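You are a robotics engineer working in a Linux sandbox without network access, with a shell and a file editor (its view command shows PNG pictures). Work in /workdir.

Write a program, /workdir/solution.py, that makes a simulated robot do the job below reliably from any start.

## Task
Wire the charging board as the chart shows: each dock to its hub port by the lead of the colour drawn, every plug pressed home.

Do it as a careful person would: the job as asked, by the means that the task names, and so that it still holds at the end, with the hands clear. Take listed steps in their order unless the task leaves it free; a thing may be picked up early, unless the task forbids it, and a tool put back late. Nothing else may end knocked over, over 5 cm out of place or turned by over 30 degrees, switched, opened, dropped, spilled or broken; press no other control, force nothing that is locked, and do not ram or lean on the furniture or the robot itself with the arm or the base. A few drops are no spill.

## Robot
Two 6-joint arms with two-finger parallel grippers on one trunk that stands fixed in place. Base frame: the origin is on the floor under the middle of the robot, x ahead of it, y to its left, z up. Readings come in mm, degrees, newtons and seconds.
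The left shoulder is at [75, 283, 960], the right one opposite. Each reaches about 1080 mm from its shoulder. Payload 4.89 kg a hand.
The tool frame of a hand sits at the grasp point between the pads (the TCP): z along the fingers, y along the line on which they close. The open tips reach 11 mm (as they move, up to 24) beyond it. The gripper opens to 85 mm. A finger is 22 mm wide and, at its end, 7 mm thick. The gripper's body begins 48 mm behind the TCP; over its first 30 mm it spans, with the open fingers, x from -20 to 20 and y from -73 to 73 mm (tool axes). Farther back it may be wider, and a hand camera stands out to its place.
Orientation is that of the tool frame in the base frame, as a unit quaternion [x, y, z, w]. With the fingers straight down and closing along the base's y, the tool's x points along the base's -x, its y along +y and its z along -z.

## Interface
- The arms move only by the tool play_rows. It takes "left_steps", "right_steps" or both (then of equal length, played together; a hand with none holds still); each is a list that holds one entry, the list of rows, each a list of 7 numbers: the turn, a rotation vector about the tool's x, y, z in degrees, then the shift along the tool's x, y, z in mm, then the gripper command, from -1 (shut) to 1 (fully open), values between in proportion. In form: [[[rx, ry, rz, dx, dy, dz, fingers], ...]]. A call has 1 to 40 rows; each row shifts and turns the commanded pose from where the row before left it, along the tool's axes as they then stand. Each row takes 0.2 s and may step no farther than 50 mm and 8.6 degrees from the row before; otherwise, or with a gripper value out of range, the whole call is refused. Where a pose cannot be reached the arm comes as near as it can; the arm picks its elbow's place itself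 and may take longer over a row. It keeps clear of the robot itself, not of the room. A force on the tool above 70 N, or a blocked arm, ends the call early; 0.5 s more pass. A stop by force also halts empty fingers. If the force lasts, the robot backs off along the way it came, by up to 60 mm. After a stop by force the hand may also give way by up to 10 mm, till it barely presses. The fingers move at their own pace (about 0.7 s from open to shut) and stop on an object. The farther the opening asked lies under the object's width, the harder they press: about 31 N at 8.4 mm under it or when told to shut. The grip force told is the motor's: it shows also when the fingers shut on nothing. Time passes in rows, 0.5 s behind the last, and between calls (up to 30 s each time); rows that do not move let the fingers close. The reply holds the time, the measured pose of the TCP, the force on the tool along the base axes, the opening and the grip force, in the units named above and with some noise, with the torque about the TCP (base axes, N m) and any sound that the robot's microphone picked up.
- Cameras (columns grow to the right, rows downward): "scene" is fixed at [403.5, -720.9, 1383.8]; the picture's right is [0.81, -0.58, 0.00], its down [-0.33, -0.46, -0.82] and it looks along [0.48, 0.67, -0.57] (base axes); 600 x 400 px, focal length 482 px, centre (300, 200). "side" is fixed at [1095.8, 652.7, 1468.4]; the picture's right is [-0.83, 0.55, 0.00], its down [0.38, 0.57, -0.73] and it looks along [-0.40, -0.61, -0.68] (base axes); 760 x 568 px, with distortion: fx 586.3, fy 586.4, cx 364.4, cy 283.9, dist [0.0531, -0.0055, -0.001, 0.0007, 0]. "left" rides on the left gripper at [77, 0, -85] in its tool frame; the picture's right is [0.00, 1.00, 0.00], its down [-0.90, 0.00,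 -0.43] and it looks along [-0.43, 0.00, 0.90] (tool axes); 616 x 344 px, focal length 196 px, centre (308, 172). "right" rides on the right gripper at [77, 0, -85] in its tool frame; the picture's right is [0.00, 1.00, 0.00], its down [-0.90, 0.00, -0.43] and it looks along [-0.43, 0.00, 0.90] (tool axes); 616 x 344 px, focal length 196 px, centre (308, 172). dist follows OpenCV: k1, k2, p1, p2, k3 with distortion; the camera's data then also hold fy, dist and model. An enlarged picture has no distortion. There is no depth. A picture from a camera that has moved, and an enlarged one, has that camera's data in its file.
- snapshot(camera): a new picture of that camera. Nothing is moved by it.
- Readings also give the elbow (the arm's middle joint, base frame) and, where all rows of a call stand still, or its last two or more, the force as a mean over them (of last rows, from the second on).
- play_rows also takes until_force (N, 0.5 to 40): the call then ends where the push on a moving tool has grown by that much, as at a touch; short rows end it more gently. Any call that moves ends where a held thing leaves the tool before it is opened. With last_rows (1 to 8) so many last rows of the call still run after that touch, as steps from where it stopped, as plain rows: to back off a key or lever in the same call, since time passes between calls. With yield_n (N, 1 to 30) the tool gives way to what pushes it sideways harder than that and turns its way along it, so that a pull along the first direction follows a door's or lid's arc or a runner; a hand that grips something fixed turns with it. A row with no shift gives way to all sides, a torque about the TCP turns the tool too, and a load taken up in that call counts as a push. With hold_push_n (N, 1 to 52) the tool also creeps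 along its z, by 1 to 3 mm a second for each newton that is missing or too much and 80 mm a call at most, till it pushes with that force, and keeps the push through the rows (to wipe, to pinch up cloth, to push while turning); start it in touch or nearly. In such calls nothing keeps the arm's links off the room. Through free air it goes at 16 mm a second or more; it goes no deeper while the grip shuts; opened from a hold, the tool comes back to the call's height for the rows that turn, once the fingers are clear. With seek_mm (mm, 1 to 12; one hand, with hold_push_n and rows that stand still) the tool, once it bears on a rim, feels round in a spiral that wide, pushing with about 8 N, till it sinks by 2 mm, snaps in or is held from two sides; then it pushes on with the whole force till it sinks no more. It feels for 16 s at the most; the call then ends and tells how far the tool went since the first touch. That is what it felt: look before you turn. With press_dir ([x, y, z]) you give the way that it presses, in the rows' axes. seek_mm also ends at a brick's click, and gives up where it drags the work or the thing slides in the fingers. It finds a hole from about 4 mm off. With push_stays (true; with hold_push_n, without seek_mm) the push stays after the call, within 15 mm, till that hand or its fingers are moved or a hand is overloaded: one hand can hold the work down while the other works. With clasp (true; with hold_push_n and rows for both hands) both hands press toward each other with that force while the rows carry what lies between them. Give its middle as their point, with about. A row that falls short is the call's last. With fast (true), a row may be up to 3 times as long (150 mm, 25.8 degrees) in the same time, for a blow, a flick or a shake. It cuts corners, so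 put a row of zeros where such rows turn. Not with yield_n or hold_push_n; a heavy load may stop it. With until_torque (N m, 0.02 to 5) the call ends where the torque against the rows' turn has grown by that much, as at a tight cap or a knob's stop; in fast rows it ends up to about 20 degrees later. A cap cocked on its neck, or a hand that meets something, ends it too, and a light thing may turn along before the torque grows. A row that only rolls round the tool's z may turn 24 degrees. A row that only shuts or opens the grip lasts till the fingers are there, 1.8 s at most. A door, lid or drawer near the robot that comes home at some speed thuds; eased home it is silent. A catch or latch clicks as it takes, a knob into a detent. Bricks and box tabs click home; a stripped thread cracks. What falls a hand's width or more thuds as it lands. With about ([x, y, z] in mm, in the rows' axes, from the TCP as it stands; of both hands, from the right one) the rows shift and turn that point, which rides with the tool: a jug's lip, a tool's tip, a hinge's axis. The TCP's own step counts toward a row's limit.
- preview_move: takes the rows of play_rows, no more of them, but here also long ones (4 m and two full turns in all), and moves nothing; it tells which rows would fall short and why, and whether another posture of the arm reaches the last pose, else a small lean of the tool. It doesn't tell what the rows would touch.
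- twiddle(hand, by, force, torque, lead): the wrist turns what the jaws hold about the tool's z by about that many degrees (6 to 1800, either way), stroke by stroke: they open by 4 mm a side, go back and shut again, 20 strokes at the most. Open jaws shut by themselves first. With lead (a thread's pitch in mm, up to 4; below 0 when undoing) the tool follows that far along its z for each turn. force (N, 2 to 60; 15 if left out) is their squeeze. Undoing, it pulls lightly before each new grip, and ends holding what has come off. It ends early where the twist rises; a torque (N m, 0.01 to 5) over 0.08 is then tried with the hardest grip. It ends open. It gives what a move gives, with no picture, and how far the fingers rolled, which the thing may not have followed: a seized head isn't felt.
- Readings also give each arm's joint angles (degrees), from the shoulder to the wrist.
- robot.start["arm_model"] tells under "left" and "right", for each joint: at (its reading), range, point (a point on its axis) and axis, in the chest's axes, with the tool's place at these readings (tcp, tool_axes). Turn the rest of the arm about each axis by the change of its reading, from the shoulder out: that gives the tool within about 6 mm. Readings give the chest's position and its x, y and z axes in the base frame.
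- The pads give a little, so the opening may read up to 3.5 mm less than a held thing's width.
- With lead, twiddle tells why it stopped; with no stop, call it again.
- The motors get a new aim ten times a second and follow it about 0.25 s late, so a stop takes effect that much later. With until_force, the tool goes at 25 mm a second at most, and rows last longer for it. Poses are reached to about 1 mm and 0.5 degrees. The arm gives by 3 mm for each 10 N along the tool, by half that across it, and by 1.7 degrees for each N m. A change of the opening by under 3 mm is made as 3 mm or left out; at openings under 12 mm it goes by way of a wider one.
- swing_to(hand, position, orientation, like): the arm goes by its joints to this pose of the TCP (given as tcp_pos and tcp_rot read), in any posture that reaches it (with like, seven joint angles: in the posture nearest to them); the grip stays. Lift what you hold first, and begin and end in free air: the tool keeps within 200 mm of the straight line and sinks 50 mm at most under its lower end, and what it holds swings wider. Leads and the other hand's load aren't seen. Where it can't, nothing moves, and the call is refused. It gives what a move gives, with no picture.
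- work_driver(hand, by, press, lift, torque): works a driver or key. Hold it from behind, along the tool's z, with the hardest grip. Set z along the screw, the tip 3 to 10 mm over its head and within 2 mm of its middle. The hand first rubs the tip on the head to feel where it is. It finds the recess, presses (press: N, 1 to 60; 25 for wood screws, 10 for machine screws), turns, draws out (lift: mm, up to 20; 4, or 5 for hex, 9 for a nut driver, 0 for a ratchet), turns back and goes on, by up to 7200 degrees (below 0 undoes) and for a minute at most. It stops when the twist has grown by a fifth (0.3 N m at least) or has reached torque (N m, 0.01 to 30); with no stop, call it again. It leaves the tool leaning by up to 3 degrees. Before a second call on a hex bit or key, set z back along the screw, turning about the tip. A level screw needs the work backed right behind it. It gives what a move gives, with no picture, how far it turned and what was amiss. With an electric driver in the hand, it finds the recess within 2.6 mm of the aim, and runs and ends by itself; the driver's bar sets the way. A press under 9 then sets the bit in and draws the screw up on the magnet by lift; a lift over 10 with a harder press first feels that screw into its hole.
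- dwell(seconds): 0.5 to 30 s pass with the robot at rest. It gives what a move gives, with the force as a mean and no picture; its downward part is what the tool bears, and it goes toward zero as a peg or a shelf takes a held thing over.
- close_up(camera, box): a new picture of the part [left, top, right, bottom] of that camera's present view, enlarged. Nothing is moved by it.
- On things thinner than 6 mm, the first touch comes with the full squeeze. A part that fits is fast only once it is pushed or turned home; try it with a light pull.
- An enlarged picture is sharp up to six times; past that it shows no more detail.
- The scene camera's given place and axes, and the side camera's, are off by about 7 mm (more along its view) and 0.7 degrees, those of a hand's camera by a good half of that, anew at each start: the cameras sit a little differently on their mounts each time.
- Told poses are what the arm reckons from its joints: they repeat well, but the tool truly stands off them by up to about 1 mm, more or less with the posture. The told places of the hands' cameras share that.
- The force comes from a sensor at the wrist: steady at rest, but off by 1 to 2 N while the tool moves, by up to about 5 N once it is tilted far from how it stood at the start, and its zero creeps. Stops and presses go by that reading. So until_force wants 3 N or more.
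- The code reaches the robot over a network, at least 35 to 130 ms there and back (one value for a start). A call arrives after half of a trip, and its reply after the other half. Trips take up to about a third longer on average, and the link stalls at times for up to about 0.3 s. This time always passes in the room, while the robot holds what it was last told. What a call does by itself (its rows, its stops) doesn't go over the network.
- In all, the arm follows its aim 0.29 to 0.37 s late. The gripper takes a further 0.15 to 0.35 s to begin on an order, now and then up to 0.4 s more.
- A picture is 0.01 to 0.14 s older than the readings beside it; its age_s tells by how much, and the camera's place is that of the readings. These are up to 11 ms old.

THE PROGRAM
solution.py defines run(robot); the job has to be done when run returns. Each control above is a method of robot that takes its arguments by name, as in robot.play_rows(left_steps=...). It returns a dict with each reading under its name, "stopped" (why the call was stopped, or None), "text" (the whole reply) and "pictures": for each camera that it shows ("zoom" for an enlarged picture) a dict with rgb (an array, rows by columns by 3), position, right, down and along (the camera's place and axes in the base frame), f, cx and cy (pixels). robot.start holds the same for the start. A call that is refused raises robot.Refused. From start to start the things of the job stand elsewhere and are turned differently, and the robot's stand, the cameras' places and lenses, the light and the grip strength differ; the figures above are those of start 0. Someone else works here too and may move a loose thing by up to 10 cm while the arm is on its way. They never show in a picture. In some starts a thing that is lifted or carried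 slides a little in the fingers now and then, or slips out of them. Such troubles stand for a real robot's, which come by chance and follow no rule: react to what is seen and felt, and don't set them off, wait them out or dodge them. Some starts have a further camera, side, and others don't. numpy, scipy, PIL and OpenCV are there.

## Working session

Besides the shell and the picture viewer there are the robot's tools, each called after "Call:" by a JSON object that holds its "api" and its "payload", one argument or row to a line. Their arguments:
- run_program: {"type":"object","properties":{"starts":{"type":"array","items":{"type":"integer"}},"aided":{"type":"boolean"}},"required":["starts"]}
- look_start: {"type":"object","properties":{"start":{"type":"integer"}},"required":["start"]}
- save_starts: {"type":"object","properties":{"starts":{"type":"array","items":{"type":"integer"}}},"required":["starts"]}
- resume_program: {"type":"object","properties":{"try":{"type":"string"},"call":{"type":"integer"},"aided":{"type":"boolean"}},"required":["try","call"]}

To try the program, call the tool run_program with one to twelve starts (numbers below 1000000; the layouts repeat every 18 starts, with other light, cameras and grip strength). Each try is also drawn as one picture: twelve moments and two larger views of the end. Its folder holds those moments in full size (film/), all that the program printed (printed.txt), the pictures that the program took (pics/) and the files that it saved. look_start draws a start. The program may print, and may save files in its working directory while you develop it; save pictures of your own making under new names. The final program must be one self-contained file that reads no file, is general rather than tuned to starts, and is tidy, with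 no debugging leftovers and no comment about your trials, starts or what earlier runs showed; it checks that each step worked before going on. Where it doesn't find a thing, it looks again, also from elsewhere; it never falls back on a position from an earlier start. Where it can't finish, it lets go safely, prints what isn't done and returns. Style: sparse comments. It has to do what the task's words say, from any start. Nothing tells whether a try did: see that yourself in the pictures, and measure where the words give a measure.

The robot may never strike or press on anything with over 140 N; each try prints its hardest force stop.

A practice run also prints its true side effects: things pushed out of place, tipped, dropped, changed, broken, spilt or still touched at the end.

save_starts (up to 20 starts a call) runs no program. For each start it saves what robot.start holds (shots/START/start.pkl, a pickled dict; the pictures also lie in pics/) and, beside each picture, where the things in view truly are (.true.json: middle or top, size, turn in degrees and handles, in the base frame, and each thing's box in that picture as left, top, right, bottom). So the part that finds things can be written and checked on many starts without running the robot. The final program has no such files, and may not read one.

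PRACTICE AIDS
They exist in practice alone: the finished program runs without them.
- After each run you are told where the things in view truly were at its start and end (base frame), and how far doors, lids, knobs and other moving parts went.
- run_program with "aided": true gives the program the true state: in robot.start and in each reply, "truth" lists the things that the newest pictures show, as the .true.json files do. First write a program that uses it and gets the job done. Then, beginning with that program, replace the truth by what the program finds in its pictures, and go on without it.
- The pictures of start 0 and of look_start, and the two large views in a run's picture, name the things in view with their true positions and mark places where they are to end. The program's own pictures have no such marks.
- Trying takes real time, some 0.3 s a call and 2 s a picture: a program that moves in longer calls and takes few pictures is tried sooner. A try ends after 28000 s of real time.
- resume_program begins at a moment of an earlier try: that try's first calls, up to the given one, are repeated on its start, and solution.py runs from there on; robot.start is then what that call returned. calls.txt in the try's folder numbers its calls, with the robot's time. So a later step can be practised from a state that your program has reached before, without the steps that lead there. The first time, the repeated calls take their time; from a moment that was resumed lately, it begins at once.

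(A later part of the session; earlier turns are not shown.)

```bash
cd /workdir; cat dev/p3_job.py
```

```text
# ---------------------------------------------------------------- the job

PATIENCE = 6  # setbacks with one lead before the others get their turn
SLANT = 35
BESIDE = 210  # how far to the side the board ends
OFFER = 200  # how high over the hub a hanging plug is offered
DROOP = (65, 307)  # how far behind and below the held plug the other one hangs
PITCHES = ((55, 55), (0, 55), (-40, 55), (0, 0), (-40, 0))  # of a plug being lifted: half way up, at the top
ARCH = 170  # how high over the hub the wired cords stand
# yaw, distance, radius and height of the looks at a hanging plug
HANGING_VIEWS = ((85, 200, 50, 0), (25, 200, 50, 0), (55, 290, 85, 0), (115, 290, 85, 0),
                 (85, 330, 150, 130), (25, 330, 150, 130), (55, 330, 170, 0))

# how far a plug may be from where it is reckoned (plug frame: three shifts, three turns)
LYING = (2, 2, 0.3, 1, 1, 5)
HANGING = (0.3, 4, 4, 6, 3, 4)
PICKED = (2, 1.2, 0.15, 0.5, 2, 0.7)
LEVELLED = (0.3, 1.2, 3, 0.5, 4, 0.7)
SLID = (1, 1.2, 1.5, 0.5, 5, 0.7)
CARRIED = (2.5, 1.5, 3, 0.5, 14, 1)
STANDING = (4, 0.7, 0.2, 3, 3, 4)

LOOSE, STARTED, HOME = "loose", "started", "home"

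Pick = namedtuple("Pick", "cost end slant kind plug offset opening")
Stance = namedtuple("Stance", "cost yaw watch")


class End:
    def __init__(self, kind, socket):
        self.kind, self.socket, self.state = kind, socket, LOOSE
        self.doubts = 0

    def sides(self, yaw):
        """What a hand at the socket, turned so far, has between its fingers."""
        return edgewise(self.kind) if yaw else self.kind

    def judge(self, proud, tilt):
        """A plug that has been seen to again may look a little worse before it is doubted again."""
        if max(proud / 1.5, tilt / (4.5 if self.kind == ROUND_PLUG else 3)) > 1 + 0.5 * self.doubts:
            self.state = STARTED if proud < self.kind.metal - 2.5 else LOOSE
            self.doubts += 1


class Lead:
    def __init__(self, colour, hub, dock):
        self.colour, self.hub, self.dock = colour, hub, dock
        self.ends = (hub, dock)
        self.spot = None
        self.picks = []
        self.searches = self.tries = self.stirs = self.setbacks = 0

    @property
    def done(self):
        return all(end.state == HOME for end in self.ends)

    @property
    def loose(self):
        return all(end.state == LOOSE for end in self.ends)

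    def end_with(self, kind):
        return self.hub if kind == HUB_PLUG else self.dock

    def opposite(self, end):
        return self.dock if end is self.hub else self.hub


class Hold:
    """A plug in the fingers; `kind.width` is what lies between them, `grip` its pose in the tool frame."""

    def __init__(self, lead, end, kind, grip):
        self.lead, self.end, self.kind, self.grip = lead, end, kind, grip
        self.doubtful = self.askew = False
        self.offers = 0

    @property
    def tip(self):
        return place(self.grip, (self.kind.length / 2 + self.kind.metal) * X)

    @property
    def slant(self):
        return np.degrees(np.arctan2(self.grip[0, 0], self.grip[2, 0]))

    @property
    def overhang(self):
        """How far the fingers reach past the front of the body."""
        return place(inv(self.grip), [11, 0, TIP])[0] - self.kind.length / 2

    @property
    def fit_to_start(self):
        return (not self.doubtful and not self.askew and self.kind not in (CORD, edgewise(HUB_PLUG))
                and 10 < self.slant < 53 and self.overhang < self.kind.metal - 5)

    @property
    def fit_to_press(self):
        rear = place(self.grip, [5 - self.kind.length / 2, 0, 0])
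        return (self.fit_to_start and 16 < self.slant and (self.slant < 46 or self.kind == HUB_PLUG)
                and self.overhang < -0.5 and rear[2] < TIP + 1 and abs(rear[0]) < 12)


def grasp(kind, slant, lying=False):
    """The tool's pose in the plug frame, with the fingers just behind the front of the body."""
    sin, cos = np.sin(np.radians(slant)), np.cos(np.radians(slant))
    height = 11 * abs(cos) - kind.thick / 2 if lying else 3 - 11 * cos
    edge = np.array([kind.length / 2 - 3.8 - 11 * sin, 0, height])
    return frame([sin, 0, cos], -Y, edge - TIP * np.array([cos, 0, -sin]))


def edgewise(kind):
    return kind._replace(width=kind.thick, thick=kind.width)


def rolls(kind, plug):
    """The four ways to call a plug's sides width and thickness."""
    return [(edgewise(kind) if roll % 180 else kind, plug @ turn(X, roll)) for roll in (0, 180, 90, 270)]


def straightened(plug, share):
    """The pose turned part of the way toward hanging straight down."""
    return frame((1 - share) * plug[:3, 0] - share * Z, plug[:3, 1], plug[:3, 3])


def unrolled(plug):
    return frame(plug[:3, 0], np.cross(Z, plug[:3, 0]), plug[:3, 3])


def seat(arm, end, yaw=0):
    """The pose of a plug that is home, as the arm reckons it."""
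    return arm.board @ shift(end.socket + end.kind.length / 2 * Z) @ turn(Z, yaw) @ frame(-Z, -Y)


def attempt(action, *arguments):
    try:
        action(*arguments)
    except (Setback, np.linalg.LinAlgError, cv2.error) as setback:
        print(setback)
        return False
    return True


class Job(Cell):
    def __init__(self, robot):
        super().__init__(robot)
        self.dock_kinds = {}
        self.leads = []

    # ------------------------------------------------------------ board and chart

    def find_board(self):
        for arm in self.arms:
            board = find_hub(View(self.robot.start["pictures"][arm.name]), self.board[:3, 3])
            if board is not None:
                return board
        for x, y, arm in itertools.product((620, 740, 500), (0, 150), self.arms):
            self.bring(arm, shift([x, -y * arm.side, 1060]) @ leaning(0, 0))
            board = find_hub(self.look(arm, np.array([x, 0, 785]), 400), np.array([x, -y * arm.side, 785]))
            if board is not None:
                return board
        raise Setback("the board is not in sight")

    def calibrate(self, arm):
        """Find the board as this arm reckons it, and how its camera really sits."""
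        board, views, sightings, error = self.board, [], [], np.inf
        for yaw, lean in ((0, 35), (0, -5), (-80 * arm.side, -40), (60 * arm.side, 25)):
            middle = place(board, [45, -25 * arm.side, 0])
            for tool in self.viewpoints(arm, middle, [(yaw, lean), (yaw / 2, lean)], 240)[:1]:
                self.bring(arm, tool)
                views.append(self.look(arm, middle, 135))
                if not sightings:
                    rough = find_hub(views[-1], board[:3, 3], 80)
                    if rough is None:
                        continue
                    board, arm.gains = rough, arm.gains * white_balance(views[-1], rough)
                for reach in (12, 4):
                    seen = [(view, sight_sockets(view, board, reach)) for view in views]
                    if sum(len(found) for _, found in seen) >= 4:
                        sightings = seen
                        board, arm.fix, error = adjust(sightings, board)
        if error > 0.25 or sum(len(found) >= 3 for _, found in sightings) < 2:
            raise Setback("the sockets don't show clearly")
        arm.board = self.board = board
        self.blocks = BLOCKS
        for _, found in sightings:
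            for index, kind, _ in found:
                self.dock_kinds.setdefault(index - len(PORTS), []).append(kind)

    def study_chart(self, arm):
        for x, y, z, lean in ((0, 0, 215, 65), (60, 40, 200, 60), (-60, -40, 240, 60)):
            self.bring(arm, self.board @ shift([x, y, z]) @ leaning(0, lean))
            chart = read_chart(self.look(arm, place(self.board, [380, 0, 90]), 220), arm.board)
            if chart:
                for colour, (port, dock) in chart.items():
                    kind = max((FLAT_PLUG, ROUND_PLUG), key=self.dock_kinds.get(dock, []).count)
                    self.leads.append(Lead(colour, End(HUB_PLUG, PORTS[port]), End(kind, DOCKS[dock])))
                    print(f"chart: {colour} from dock {dock + 1} to port {port + 1}")
                return

    def prepare(self):
        self.board = self.find_board()
        for arm in self.arms * 3:
            if (arm.board is not None or attempt(self.calibrate, arm)) and not self.leads:
                attempt(self.study_chart, arm)
        if any(arm.board is None for arm in self.arms):
            raise Setback("the board can't be measured")
        if not self.leads:
            raise Setback("the chart can't be read")

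    # ------------------------------------------------------------ finding leads

    def landing(self, view, pixel):
        """Where a plug that shows at this pixel lies: on the hub or a dock, on the board, or on the table."""
        for top in LEVELS[::-1]:
            point = view.on_level(pixel, self.board[2, 3] + top + 4)
            if distance_to(BLOCKS, place(inv(self.board), [point]))[0] < 5:
                break
        return point

    def spots(self, view, colour):
        """Where plugs of the colour seem to lie, judged from one picture."""
        level = self.board[2, 3] + TABLE + 4
        pixels = np.moveaxis(np.indices(view.size[::-1])[::-1], 0, -1)
        scale = view.f / ((view.on_level(pixels, level) - view.eye) @ view.pose[:3, 2])
        points = [self.landing(view, blob.pixel) for blob in thick_blobs(view, colour, scale)]
        local = [place(inv(self.board), point) for point in points]
        return [point for point, (x, y, _) in zip(points, local)
                if -200 < x < (300 if abs(y) < 230 else 420) and abs(y) < 780]

    def nearer(self, point):
        return self.arms[int(point[1] > 0.5 * self.board[1, 3])]

    def overhead(self, point, distance):
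        arm = self.nearer(point)
        stances = [(-90 * arm.side, -20), (-60 * arm.side, -10), (-30 * arm.side, 0), (0, 0), (0, 20)]
        tools = self.viewpoints(arm, point, stances, distance)
        if not tools:
            raise Setback("can't look at that place")
        self.bring(arm, tools[0])
        return arm

    def survey(self, leads):
        """Note where the loose leads lie now, since lifting one may have dragged another along."""
        missing = list(leads)
        for side in (1, -1):
            point = place(self.board, [70, 300 * side, TABLE])
            arm = self.nearer(point)
            if any(lead.spot is None or self.nearer(lead.spot) is arm for lead in missing):
                arm.spread = 15
                view = self.look(self.overhead(point, 350), point, 200)
                for lead in list(missing):
                    for spot in self.spots(view, lead.colour)[:1]:
                        lead.spot = spot
                        missing.remove(lead)
        for lead in missing:
            attempt(self.search, lead)

    def in_the_way(self, lead):
        return lead.loose and lead.spot is not None and lead.spot[2] > self.board[2, 3] + TABLE + 10

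    def search(self, lead):
        """Look for the lead where it was last seen, then everywhere."""
        places = [place(self.board, [x, y, TABLE])
                  for y, x in itertools.product((0, 280, -280, 460, -460, 640, -640), (-40, 170))]
        if lead.spot is not None:
            places = [lead.spot] + sorted(places, key=lambda point: norm(point - lead.spot))
        for point in places:
            try:
                arm = self.overhead(point, 260)
            except Setback:
                continue
            spots = sorted(self.spots(self.look(arm, point, 150), lead.colour), key=lambda spot: norm(spot - point))
            if spots:
                first = spots[lead.searches % len(spots)]
                lead.searches += 1
                lead.spot = np.mean([spot for spot in spots if norm(spot - first) < 70], axis=0)
                return self.overhead(lead.spot, 240) if norm(lead.spot - point) > 70 else arm
        lead.spot = None
        raise Setback(f"the {lead.colour} lead is not in sight")

    # ------------------------------------------------------------ where the hands stand at a socket

    def crowding(self, tool):
        """How far a hand at this pose comes into the room of the cords that are wired."""
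        spheres = hand_spheres(inv(self.board) @ tool, 20)
        total = 0
        for lead in self.leads:
            if all(end.state != LOOSE for end in lead.ends):
                line = np.linspace(lead.hub.socket, lead.dock.socket, 15)
                beside = norm(spheres[:, None, :2] - line[:, :2], axis=2).min(1)
                total += max((spheres[:, 3] + np.minimum(50 - beside, ARCH - spheres[:, 2])).max(), 0)
        return total

    def stance(self, arm, end, kind=None, grip=None):
        """The best yaw for a hand at a socket, from ahead or from its own side, and a pose for the other to watch."""
        other, point = self.other(arm), place(self.board, end.socket + 20 * Z)
        sights = (68, 58, 80) if end.kind == HUB_PLUG else (80, 100, 70, 110, 55, 125)
        options = []
        for yaw in (0,) if end.kind == HUB_PLUG else (0, 90 * arm.side):
            tool = seat(arm, end, yaw) @ (grasp(end.kind, SLANT) if grip is None else inv(grip))
            hover = shift(25 * Z) @ tool
            if (kind in (None, end.sides(yaw)) or end.kind == ROUND_PLUG) and arm.reaches(hover):
                cost, room = self.crowding(tool) + abs(yaw) / 9, min(self.gap({arm: hover}, 20), 15) - 1
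                for (rank, sight), lean in itertools.product(enumerate(sights), (50, 40, 30)):
                    options += [Stance(cost + self.crowding(watch) / 2 + 2 * rank + (50 - lean) / 2, yaw, watch)
                                for watch in self.viewpoints(other, point, [(yaw + sight * other.side, lean)], 325)
                                if self.gap({arm: hover, other: watch}, 20) > room]
        return min(options, key=lambda option: option.cost, default=Stance(400, 0, None))

    def share_cost(self, arm, lead, end, kind=None):
        """How awkward it is if this arm puts this end in, and the other arm the other."""
        return self.stance(arm, end, kind).cost + self.stance(self.other(arm), lead.opposite(end)).cost

    def approach(self, arm, goal, stance):
        """Go to a socket, with the other hand near enough for the cord and watching from the side."""
        other = self.other(arm)
        if stance.watch is None:
            raise Setback("no room for both hands")
        if not other.hold:
            other.spread = 15
        self.travel_both((arm, goal), (other, stance.watch))

    # ------------------------------------------------------------ taking plugs

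    def lying_grasps(self, arm, lead, seen, top):
        """The ways to take a lying plug; those that were tried before cost more."""
        kind, plug = max(rolls(seen.kind, seen.pose), key=lambda option: option[1][2, 2])
        end, level, flat = lead.end_with(seen.kind), unrolled(plug), abs(plug[2, 1]) < 0.26
        plug = level if flat else plug
< truncated lines 330-515 >
...ees(np.arccos(-seen.pose[2, 0])), 1), 1)
        for kind, plug in rolls(seen.kind, seen.pose):
            stance = self.stance(taker, end, kind)
            for upright in (0, most / 2, most):
                goal = straightened(plug, upright) @ grasp(kind, SLANT)
                way = (goal, straightened(plug, upright) @ shift([-20, 0, 70]) @ grasp(kind, SLANT))
                yaw, lean, roll = angles(goal) * [taker.side, 1, 1]
                if (stance.watch is not None and -45 < yaw < 135 and abs(roll) < 60
                        and all(self.gap({holder: holder.aim, taker: tool}) > 10 for tool in way)):
                    yield (stance.cost + self.crowding(goal) + 60 * upright + abs(yaw - 80) / 10
                           + max(abs(yaw - 45) - 60, 0) + max(abs(roll) - 25, 0)), kind, plug, upright

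    def take_hanging(self, holder):
        hold, lead, taker = holder.hold, holder.hold.lead, self.other(holder)
        lead.spot = self.handover - (OFFER - TABLE) * Z
        taker.spread = lead.opposite(hold.end).kind.width + 26
        seen = self.offer(holder)
        end = lead.end_with(seen.kind)
        if end is hold.end:
            hold.end, hold.askew = lead.opposite(end), True
        options = list(self.hanging_grasps(holder, end, seen))
        if not options:
            raise Setback(f"the loose {lead.colour} plug hangs the wrong way round")
        _, kind, plug, upright = min(options, key=lambda option: option[0])
        offset = grasp(kind, SLANT)
        self.travel({taker: straightened(plug, upright) @ shift([-20, 0, 70]) @ offset}, {taker: LOW})
        self.glide(taker, straightened(plug, upright) @ shift([-20, 0, 25]) @ offset, step=20)
        plug = self.confirm(taker, lead, kind, plug, HANGING)
        self.glide(taker, straightened(plug, upright) @ offset, step=12)
        self.close_on(taker, lead, end, kind, plug, LEVELLED)

    def let_go(self, arm, rising=False):
        """Open and draw back; rising with level fingers slips them out of a loop that has sagged onto them."""
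        width, arm.hold = arm.hold.kind.width, None
        self.grip(arm, width + 13)
        other, back = self.other(arm), arm.aim @ shift(-30 * Z)
        level = shift(place(back, TIP * Z) + 50 * Z) @ leaning(*angles(back) + [0, 25, 0]) @ shift(-TIP * Z)
        way = [back, level, level @ shift(-50 * Z)]
        if not (rising and all(self.gap({arm: tool, other: other.aim}) > 3 for tool in track(way, [4, 2]))):
            way = [arm.aim @ shift(-90 * Z)]
        self.glide(arm, *way, step=30)

    def holding_at(self, arm, outward, up, yaw, lean):
        """The pose that has the held plug beside or above the place of handover."""
        return (shift(self.handover + [0, -outward * arm.side, up]) @ leaning(yaw * arm.side, lean)
                @ shift(-arm.hold.grip[:3, 3]))

    def go_abreast(self):
        """From side by side the hands can go anywhere without winding the cord round themselves."""
        self.travel({arm: self.holding_at(arm, 95, 40, 45, SLANT) for arm in self.arms})

    def let_hang(self, arm):
        """Give up a grip so that the plug hangs from the other hand."""
        keeper = self.other(arm)
        if keeper.aim[2, 3] < arm.aim[2, 3] + 200:
            self.go_abreast()
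            lean = np.clip(arm.hold.slant, SLANT, 60)
            lowest = self.holding_at(arm, 0, 25 + abs(arm.hold.slant - lean) / 3, 60, lean)
            self.travel({keeper: self.hang_pose(keeper), arm: lowest})
        self.let_go(arm)

    def lay_down(self, arm):
        """Lay the lead out where there is room beside the board, the hanging plug first."""
        lead = arm.hold.lead
        if lead.loose:
            taken = [place(inv(self.board), other.spot) for other in self.leads
                     if other is not lead and not other.done and other.spot is not None]
            lanes = sorted((60, 0, 120, -60, 170), key=lambda x: -min(
                [90] + [abs(x - spot[0]) for spot in taken if spot[1] * arm.side < 0]))
            for x, yaw in itertools.product(lanes, (90, 65)):
                hand = leaning(-yaw * arm.side, np.clip(arm.hold.slant, SLANT, 90) - 90) @ shift(-arm.hold.grip[:3, 3])
                way = [shift(place(self.board, [x, -out * arm.side, TABLE + up])) @ hand
                       for out, up in ((380, 380), (380, 320), (340, 150), (290, 60))]
                if all(self.gap({arm: tool}) > 10 for tool in way):
                    break
            self.bring(arm, way[0], HIGH)
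            self.glide(arm, *way[1:], step=25)
            self.push(arm, self.gap({arm: arm.aim}) - 3, 4)
            lead.spot, lead.searches = place(self.board, [x, -430 * arm.side, TABLE]), 0
        self.let_go(arm)

    # ------------------------------------------------------------ plugging

    def sight_in(self, arm):
        """Measure the held plug against the socket below it, with the cameras of both hands."""
        end, other = arm.hold.end, self.other(arm)
        own = self.look(arm, place(arm.board, end.socket + 28 * Z), 34)
        anchor(own, arm.board, end, 3)
        side = self.look(other, place(other.board, end.socket + 20 * Z), 34)
        side.pose = arm.board @ inv(other.board) @ side.pose
        anchor(side, arm.board, end, 6)
        if not self.check_grip(arm, CARRIED, [own, side]):
            self.check_grip(arm, SLID, [own])

    def plug_in(self, arm):
        hold = arm.hold
        end, stance = hold.end, self.stance(arm, hold.end, hold.kind, hold.grip)
        home = seat(arm, end, stance.yaw)
        hover = shift((end.kind.metal + 14) * Z) @ home
        hold.doubtful = stance.watch is None
        if self.other(arm).hold:
            self.go_abreast()
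        self.approach(arm, hover @ inv(hold.grip), stance)
        for width in (3, 4, 5):
            self.sight_in(arm)
            if not arm.hold.fit_to_start:
                break
            if self.start_plug(arm, home, width) and self.press_home(arm, stance.yaw):
                end.state = HOME
                return self.let_go(arm, rising=end is hold.lead.dock)
            self.glide(arm, shift(10 * Z) @ arm.aim, hover @ inv(arm.hold.grip), step=8)
        arm.hold.doubtful = True
        raise Setback(f"the {hold.lead.colour} plug needs a new grip")

    @staticmethod
    def depth(arm):
        return -place(inv(arm.board) @ arm.tool, arm.hold.tip)[2]

    def start_plug(self, arm, home, width):
        """Put the tip gently into the socket, feeling for it if it lands on the rim; True if it is in."""
        hold, enough = arm.hold, 0.27 * arm.hold.kind.metal
        self.sounds.discard("snap")
        touch = shift(hold.kind.metal * Z) @ home @ inv(hold.grip)
        self.push(arm, 22, 11, 0.7 * self.lower(arm, touch, hold.tip, [9, 4]))
        if self.depth(arm) < enough:
            self.seek(arm, width)
        return self.depth(arm) >= enough

    def regrip(self, arm, higher=0):
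        """Take a better hold of a plug whose tip is in its socket."""
        hold, arm.hold = arm.hold, None
        plug, hold.end.state = arm.tool @ hold.grip, STARTED
        self.grip(arm, hold.kind.width + 7)
        self.glide(arm, shift(higher * Z) @ plug @ grasp(hold.kind, SLANT), step=5)
        self.close_on(arm, hold.lead, hold.end, hold.kind, plug, SLID)
        hold.end.state = LOOSE

    def press(self, arm):
        """Push till the plug sinks no more."""
        self.push(arm, 24, 22)
        for force in (24, 28):
            before = self.depth(arm)
            self.push(arm, 24, force)
            if self.depth(arm) - before < 0.4:
                break

    def press_home(self, arm, yaw):
        """True if the plug is then heard or seen to be home."""
        lead, end = arm.hold.lead, arm.hold.end
        if not arm.hold.fit_to_press:
            self.regrip(arm)
        self.press(arm)
        if "snap" in self.sounds:
            if self.depth(arm) < end.kind.metal - 0.35:
                self.regrip(arm, 2)  # another cord may be caught under the fingers
                self.press(arm)
            return True
        seen = self.standing(self.look(arm, seat(arm, end)[:3, 3], 30), arm, lead, end, yaw)
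        return seen is not None and seen[0] < 0.8 and seen[1] < 3

    @staticmethod
    def standing(view, arm, lead, end, yaw=0):
        """How far a plug stands out of its socket (endless if that is empty) and leans; None if neither shows."""
        home, front, kind = seat(arm, end, yaw), end.kind.length / 2, end.sides(yaw)
        plug, score = refit([view], lead.colour, kind, home, STANDING, arm.tool if arm.hold else None, front)
        if score > 0.35 and coverage(view, lead.colour, kind, plug) > 0.7:
            return front - place(inv(home) @ plug, front * X)[0], abs(rotvec(home, plug)[2])
        return (np.inf, 0) if find_socket(view, arm.board, end.socket, end.kind, 3)[1] > 0.85 else None

    def take_standing(self, arm, lead, end, stance):
        kind, home = end.sides(stance.yaw), seat(arm, end, stance.yaw)
        arm.spread = kind.width + 13
        self.approach(arm, home @ grasp(kind, SLANT) @ shift(-35 * Z), stance)
        proud, _ = self.standing(self.look(arm, home[:3, 3], 32), arm, lead, end, stance.yaw) or (0, 0)
        if proud > kind.metal:
            end.state = LOOSE
            raise Setback(f"the {lead.colour} plug is not in its socket")
        plug = shift(max(proud, 0) * Z) @ home
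        self.glide(arm, plug @ grasp(kind, SLANT), step=12)
        self.close_on(arm, lead, end, kind, plug, SLID)

    def press_again(self, lead, end):
        """Set a plug upright in its socket and press it down."""
        arm = min(self.arms, key=lambda arm: self.stance(arm, end).cost)
        self.take_standing(arm, lead, end, self.stance(arm, end)._replace(watch=self.resting(self.other(arm))))
        self.push(arm, 15, 22)
        end.state = HOME
        self.let_go(arm, rising=end is lead.dock)

    def unplug(self, lead, end):
        """Take a plug out again, to put it in anew or so that the other end can be taken hanging."""
        arm = min((arm for arm in self.arms if not arm.hold), key=lambda arm: self.share_cost(arm, lead, end))
        self.take_standing(arm, lead, end, self.stance(arm, end))
        end.state = LOOSE
        lead.setbacks += 1
        self.glide(arm, shift(18 * Z) @ arm.aim, step=5)
        self.sounds.discard("pop")
        self.check_grip(arm, (4, *SLID[1:]))

    def step(self, lead):
        holders = [arm for arm in self.arms if arm.hold]
        poor = [arm for arm in holders if not arm.hold.fit_to_start]
        started = [end for end in lead.ends if end.state == STARTED]
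        home = [end for end in lead.ends if end.state == HOME]
        if len(holders) == 2 and poor:
            self.let_hang(poor[0])
        elif len(holders) == 2:
            self.plug_in(next(arm for arm in holders if arm.hold.end is lead.dock))
        elif started and started[0].doubts == 1 and len(started + home) == 2:
            self.press_again(lead, started[0])
        elif started:
            self.unplug(lead, started[0])
        elif home and holders and not poor:
            self.plug_in(holders[0])
        elif home:
            self.unplug(lead, home[0])
        elif holders and holders[0].hold.offers < 3:
            self.take_hanging(holders[0])
        elif holders:
            self.lay_down(holders[0])
        else:
            self.pick_up(lead)

    def wire(self, lead):
        limit = lead.setbacks + PATIENCE
        for _ in range(25):
            if lead.done or lead.setbacks >= limit:
                break
            lead.setbacks += not attempt(self.step, lead)
        self.empty_hands()

    def empty_hands(self):
        for arm in sorted(self.arms, key=lambda arm: arm.aim[2, 3]):
            try:
                if arm.hold and self.other(arm).hold:
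                    self.let_hang(arm)
                elif arm.hold:
                    self.lay_down(arm)
            except Setback:
                lower_first = arm.hold and not self.other(arm).hold
                arm.hold = None
                if lower_first:
                    self.push(arm, max((arm.aim - self.board)[2, 3] - TABLE - 30, 1), 4)
                self.grip(arm, 40)

    def inspect(self):
        """Look at every plug that should be home, from elsewhere if it doesn't show."""
        unsure = [(lead, end) for lead in self.leads for end in lead.ends if end.state != LOOSE]
        for stance in ((0, 35), (30, 30), (-30, 30), (0, 15)):
            waiting = sorted(unsure, key=lambda pair: (-pair[1].socket[1] // 90, pair[1].socket[0]))
            while waiting:
                first = waiting[0][1].socket
                group = [(lead, end) for lead, end in waiting
                         if end.socket[0] == first[0] and norm(end.socket - first) < 100]
                waiting = [pair for pair in waiting if pair not in group]
                point = place(self.board, np.mean([end.socket for _, end in group], axis=0) + 15 * Z)
                arm = self.nearer(point)
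                arm.spread = 15
                for tool in self.viewpoints(arm, point, [stance], 330):
                    self.bring(arm, tool)
                    view = self.look(arm, point, 50)
                    for lead, end in group:
                        seen = self.standing(view, arm, lead, end)
                        if seen is not None:
                            end.judge(*seen)
                            unsure.remove((lead, end))
        for _, end in unsure:
            if "pop" in self.sounds:
                end.judge(2, 0)
        self.sounds.clear()

    def wire_all(self):
        """Leads that lie on the board go first, then those for the inner docks: the hands work from outside."""
        for _ in range(14):
            waiting = [lead for lead in self.leads if not lead.done]
            if not waiting:
                return
            attempt(self.survey, [lead for lead in waiting if lead.loose and lead.setbacks < PATIENCE])
            self.wire(min(waiting, key=lambda lead: (
                lead.setbacks // PATIENCE, not self.in_the_way(lead), abs(lead.dock.socket[1]))))
            if "pop" in self.sounds or all(lead.done for lead in self.leads):
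                attempt(self.inspect) or attempt(self.inspect)

    def finish(self):
        self.empty_hands()
        attempt(self.travel, {arm: self.resting(arm) for arm in self.arms})
        for lead in self.leads:
            if not lead.done:
                print(f"not done: the {lead.colour} lead (hub plug {lead.hub.state}, dock plug {lead.dock.state})")
        if not self.leads:
            print("not done: no lead is wired")
        elif all(lead.done for lead in self.leads):
            print("all leads are home")


def run(robot):
    job = Job(robot)
    try:
        job.prepare()
        job.wire_all()
    except Exception as trouble:
        print("giving up:", trouble)
    job.finish()
```

```bash
cd /workdir; sed -n 326,517p dev/p3_job.py
```

```text
        """The ways to take a lying plug; those that were tried before cost more."""
        kind, plug = max(rolls(seen.kind, seen.pose), key=lambda option: option[1][2, 2])
        end, level, flat = lead.end_with(seen.kind), unrolled(plug), abs(plug[2, 1]) < 0.26
        plug = level if flat else plug
        heights = top.heights(top.scale(plug[:3, 3]))
        breadth = np.ptp(place(inv(level) @ plug, plug_parts(kind)[0])[:, 1])
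        base = (3 * (end is lead.dock) + self.share_cost(arm, lead, end, kind) / 3 + 40 * max(0.75 - seen.score, 0)
                + 12 * sum(tried is end for tried, _ in lead.picks))
        for slant, skew, extra in itertools.product((35, 42, 50, 62, 76, 90, 110), (0, -8, 8), (12, 6)):
            offset = turn(Z, skew) @ grasp(kind, slant, lying=True)
            opening = breadth + extra + abs(skew) / 4
            gaps = [self.gap({arm: shift(up * Z) @ level @ offset}, opening) for up in (3, 30, 110)]
            if min(gaps) > 0.7:
                tips = place(level @ offset, finger_tips(opening))
                up = tips[:, 2] - tips[:, 2].min()
                crowded = (sample(heights, top.project(tips)[None])[0] > up + 1)[up < 9].mean()
                if crowded > 0.1:
                    continue
                good = Hold(lead, end, kind, inv(offset)).fit_to_start and (flat or seen.kind == ROUND_PLUG)
                cost = (base + abs(slant - SLANT) / 10 + abs(skew) / 4 + (12 - extra) / 4 + 10 * (not good)
                        + 300 * crowded + 3 * max(2.5 - gaps[0], 0) + 6 * lead.picks.count((end, slant)))
                yield Pick(cost, end, slant, kind, plug, offset, opening)

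    def plan_pick(self, arm, lead):
        top = self.look(arm, lead.spot, 60)
        stances = [(-35 * arm.side, 25), (0, 25), (35 * arm.side, 22), (-90 * arm.side, -58), (0, 42)]
        for tool in self.viewpoints(arm, lead.spot, stances, 210):
            if parallax((tool @ arm.camera)[:3, 3], top.eye, lead.spot) > 26:
                self.bring(arm, tool)
                views = [top, self.look(arm, lead.spot, 55)]
                plugs = find_plugs(views, lead.colour, [end.kind for end in lead.ends], lead.spot, 90)
                picks = [pick for seen in plugs for pick in self.lying_grasps(arm, lead, seen, top)]
                if picks:
                    return min(picks, key=lambda pick: pick.cost)

    def pick_up(self, lead):
        arm = self.search(lead)
        lead.tries += 1
        pick = self.plan_pick(arm, lead) if lead.tries % 3 else None
        if pick is None:
            return self.stir(lead)
        lead.picks.append((pick.end, pick.slant))
        arm.spread = pick.opening
        self.bring(arm, shift(25 * Z) @ unrolled(pick.plug) @ pick.offset)
        plug = self.confirm(arm, lead, pick.kind, pick.plug, LYING)
        goal = unrolled(plug) @ pick.offset
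        touched = self.push(arm, 16.5, 4, self.lower(arm, goal, TIP * Z, [14]))
        above = (arm.tool - goal)[2, 3]
        if above > 2.5:
            touched = self.push(arm, above + 2.5, 5)
            above = (arm.tool - goal)[2, 3]
        if above > pick.kind.thick / 2:
            self.glide(arm, shift(30 * Z) @ arm.aim)
            raise Setback("the fingers have met something")
        if touched and abs(above) < 2.5:
            plug = shift(above * Z) @ plug
        self.close_on(arm, lead, pick.end, pick.kind, plug, PICKED)
        self.hoist(arm)

    def plan_pinch(self, arm, lead):
        """A tool pose around a free stretch of the cord, on the table if possible."""
        view = self.look(arm, lead.spot, 130)
        for level in LEVELS:
            centre = np.append(lead.spot[:2], self.board[2, 3] + level + CORD.thick / 2)
            stretches = free_stretches(view, lead.colour, centre)
            for stretch in sorted(stretches, key=lambda stretch: abs(norm(stretch[:3, 3] - centre) - 70)):
                for yaw in (0, 180):
                    tool = stretch @ shift((TIP - CORD.thick / 2) * Z) @ leaning(yaw, 0)
                    if abs(angles(tool)[0]) < 110 and 1 < self.gap({arm: shift(3 * Z) @ tool}, 20) < 6:
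                        return tool
        raise Setback(f"no way to take the {lead.colour} lead")

    def stir(self, lead):
        """Brush over the cord to topple a loop that stands on edge; if that was tried, lay the lead out anew."""
        arm = self.overhead(lead.spot, 260)
        goal = self.plan_pinch(arm, lead)
        arm.spread = 20
        self.bring(arm, shift(30 * Z) @ goal)
        lead.stirs += 1
        over = shift(8 * Z) @ goal
        aside = max((over @ shift(55 * sign * Y) for sign in (1, -1)), key=lambda tool: self.gap({arm: tool}))
        if lead.stirs % 2 and not self.in_the_way(lead) and self.gap({arm: aside}) > 5:
            return self.glide(arm, over, aside, shift(50 * Z) @ aside, step=12)
        self.push(arm, 17, 4, self.lower(arm, goal, TIP * Z, [14]))
        self.grip(arm, 0)
        if not 0.9 < arm.opening < 8:
            self.grip(arm, 24)
            self.glide(arm, shift(40 * Z) @ arm.aim)
            raise Setback(f"the fingers have missed the {lead.colour} cord")
        arm.hold = Hold(lead, lead.hub, CORD, frame(X, -Y, (TIP - CORD.thick / 2) * Z))
        self.lay_down(arm)

    def hoist(self, arm):
        """Lift the plug tip first, so that its cord rises steeply and slips out of any lead lying across it."""
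        other, plug = self.other(arm), inv(self.board) @ arm.tool @ arm.hold.grip
        (x, y, z), behind = plug[:3, 3], place(plug, -60 * X)
        outs = (np.clip(abs(behind[1]), 340, 440), 340, 440) if abs(y) > BESIDE else (abs(y),)
        for pitches, ahead, out, yaw in itertools.product(PITCHES, (120, 70, 20), outs, (90, 100, 110, 75)):
            top = np.array([ahead, np.sign(y) * out, TABLE + 420])
            middle = [0.5 * x + 0.3 * behind[0] + 0.2 * ahead, (y + top[1]) / 2, z + 150]
            way = [shift(30 * Z) @ arm.aim]
            for at, pitch in zip((middle, top), pitches):
                hand = leaning(-yaw * arm.side, arm.hold.slant - 90 - pitch) @ shift(-arm.hold.grip[:3, 3])
                way.append(shift(place(self.board, at)) @ hand)
            if all(self.gap({arm: tool, other: other.aim}) > 3 for tool in track(way, [10, 8])):
                self.glide(arm, *way, step=24)
                return self.wait(1)

    def confirm(self, arm, lead, kind, plug, play):
        """A last look, from just before the grasp."""
        view = self.look(arm, plug[:3, 3], 32)
        plug, score = refit([view], lead.colour, kind, plug, play)
        if score < 0.45 or facing([view], lead.colour, kind, plug) < -0.3:
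            raise Setback(f"the {lead.colour} plug is not where it was")
        return plug

    def close_on(self, arm, lead, end, kind, plug, play):
        opening = arm.spread
        self.grip(arm, 0)
        measured = arm.opening
        grips = [(sides, inv(arm.tool) @ rolled) for sides, rolled in rolls(kind, plug)
                 if abs(measured - sides.width) < 2.2]
        if not grips:
            self.grip(arm, max(opening, measured + 6))
            self.glide(arm, arm.aim @ shift(-40 * Z))
            raise Setback(f"the fingers have closed to {measured} mm, not on the {lead.colour} plug")
        kind, grip = min(grips, key=lambda option: option[1][1, 1])
        arm.hold = Hold(lead, end, kind, frame(grip[:3, 0] * [1, 0, 1], -Y, grip[:3, 3] * [1, 0, 1]))
        arm.hold.askew = abs(measured - kind.width) > 1 and end.kind != ROUND_PLUG
        self.check_grip(arm, play)

    def check_grip(self, arm, play, views=None):
        """Measure how the plug sits in the fingers; False if the pictures don't show it."""
        hold = arm.hold
        plug = arm.tool @ hold.grip
        views = views or [self.look(arm, plug[:3, 3], 28)]
        plug, score = refit(views, hold.lead.colour, hold.kind, plug, play, arm.tool)
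        hold.doubtful = score < 0.35
        if not hold.doubtful:
            hold.grip = inv(arm.tool) @ plug
        return not hold.doubtful

    @property
    def handover(self):
        """Where a hanging plug is offered: over the hub, in easy reach of both arms."""
        return np.array([min(self.board[0, 3] + 20, 700), 0, self.board[2, 3] + OFFER])

    def hang_pose(self, arm, yaw=90):
        rise = np.radians(arm.hold.slant - SLANT)
        back = shift([-DROOP[0] * np.cos(rise), 0, DROOP[1] + 30 * np.sin(rise)])
        return (shift(self.handover) @ turn(Z, -yaw * arm.side) @ back @ leaning(0, SLANT - 90)
                @ shift(-arm.hold.grip[:3, 3]))

    def sight_hanging(self, holder, hang):
        """Hold the lead up and look at its loose plug from one side after another."""
        hold, taker, views = holder.hold, self.other(holder), []
        lead, kinds = hold.lead, [end.kind for end in hold.lead.ends]
        for yaw, distance, radius, height in HANGING_VIEWS:
            point = self.handover + height * Z
            stances = [(yaw * taker.side, lean) for lean in (54, 44, 34)]
            for tool in self.viewpoints(taker, point, stances, distance, {holder: hang})[:1]:
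                if views:
                    self.travel({taker: tool}, {taker: LOW})
                else:
                    self.travel_both((holder, hang), (taker, tool), {holder: HIGH})
                    self.wait(8)
                view = self.look(taker, point, radius)
                plugs = [seen for earlier in views if parallax(earlier.eye, view.eye, point) > 26
                         for seen in find_plugs([earlier, view], lead.colour, kinds, point, 200)
                         if norm((seen.pose - holder.tool)[:3, 3]) > 70]
                if plugs:
                    return max(plugs, key=lambda seen: seen.score)
                views.append(view)
        raise Setback(f"the loose {lead.colour} plug is not in sight")

    def offer(self, holder):
        """Let the loose plug hang at the place of handover, each time turned another way; returns how it is seen."""
        turned = self.hang_pose(holder, (90, 120, 150)[holder.hold.offers])
        holder.hold.offers += 1
        hang = turned if holder.reaches(turned) else self.hang_pose(holder)
        seen = self.sight_hanging(holder, hang)
        nearer = shift(self.handover - seen.pose[:3, 3]) @ hang
        if norm((nearer - hang)[:3, 3]) > 75 and holder.reaches(nearer):
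            return self.sight_hanging(holder, nearer)
        return seen

    def hanging_grasps(self, holder, end, seen):
        """The ways to take a hanging plug, with the hand more or less following its tilt."""
        taker = self.other(holder)
        most = min(25 / max(np.degrees(np.arccos(-seen.pose[2, 0])), 1), 1)
        for kind, plug in rolls(seen.kind, seen.pose):
            stance = self.stance(taker, end, kind)
```

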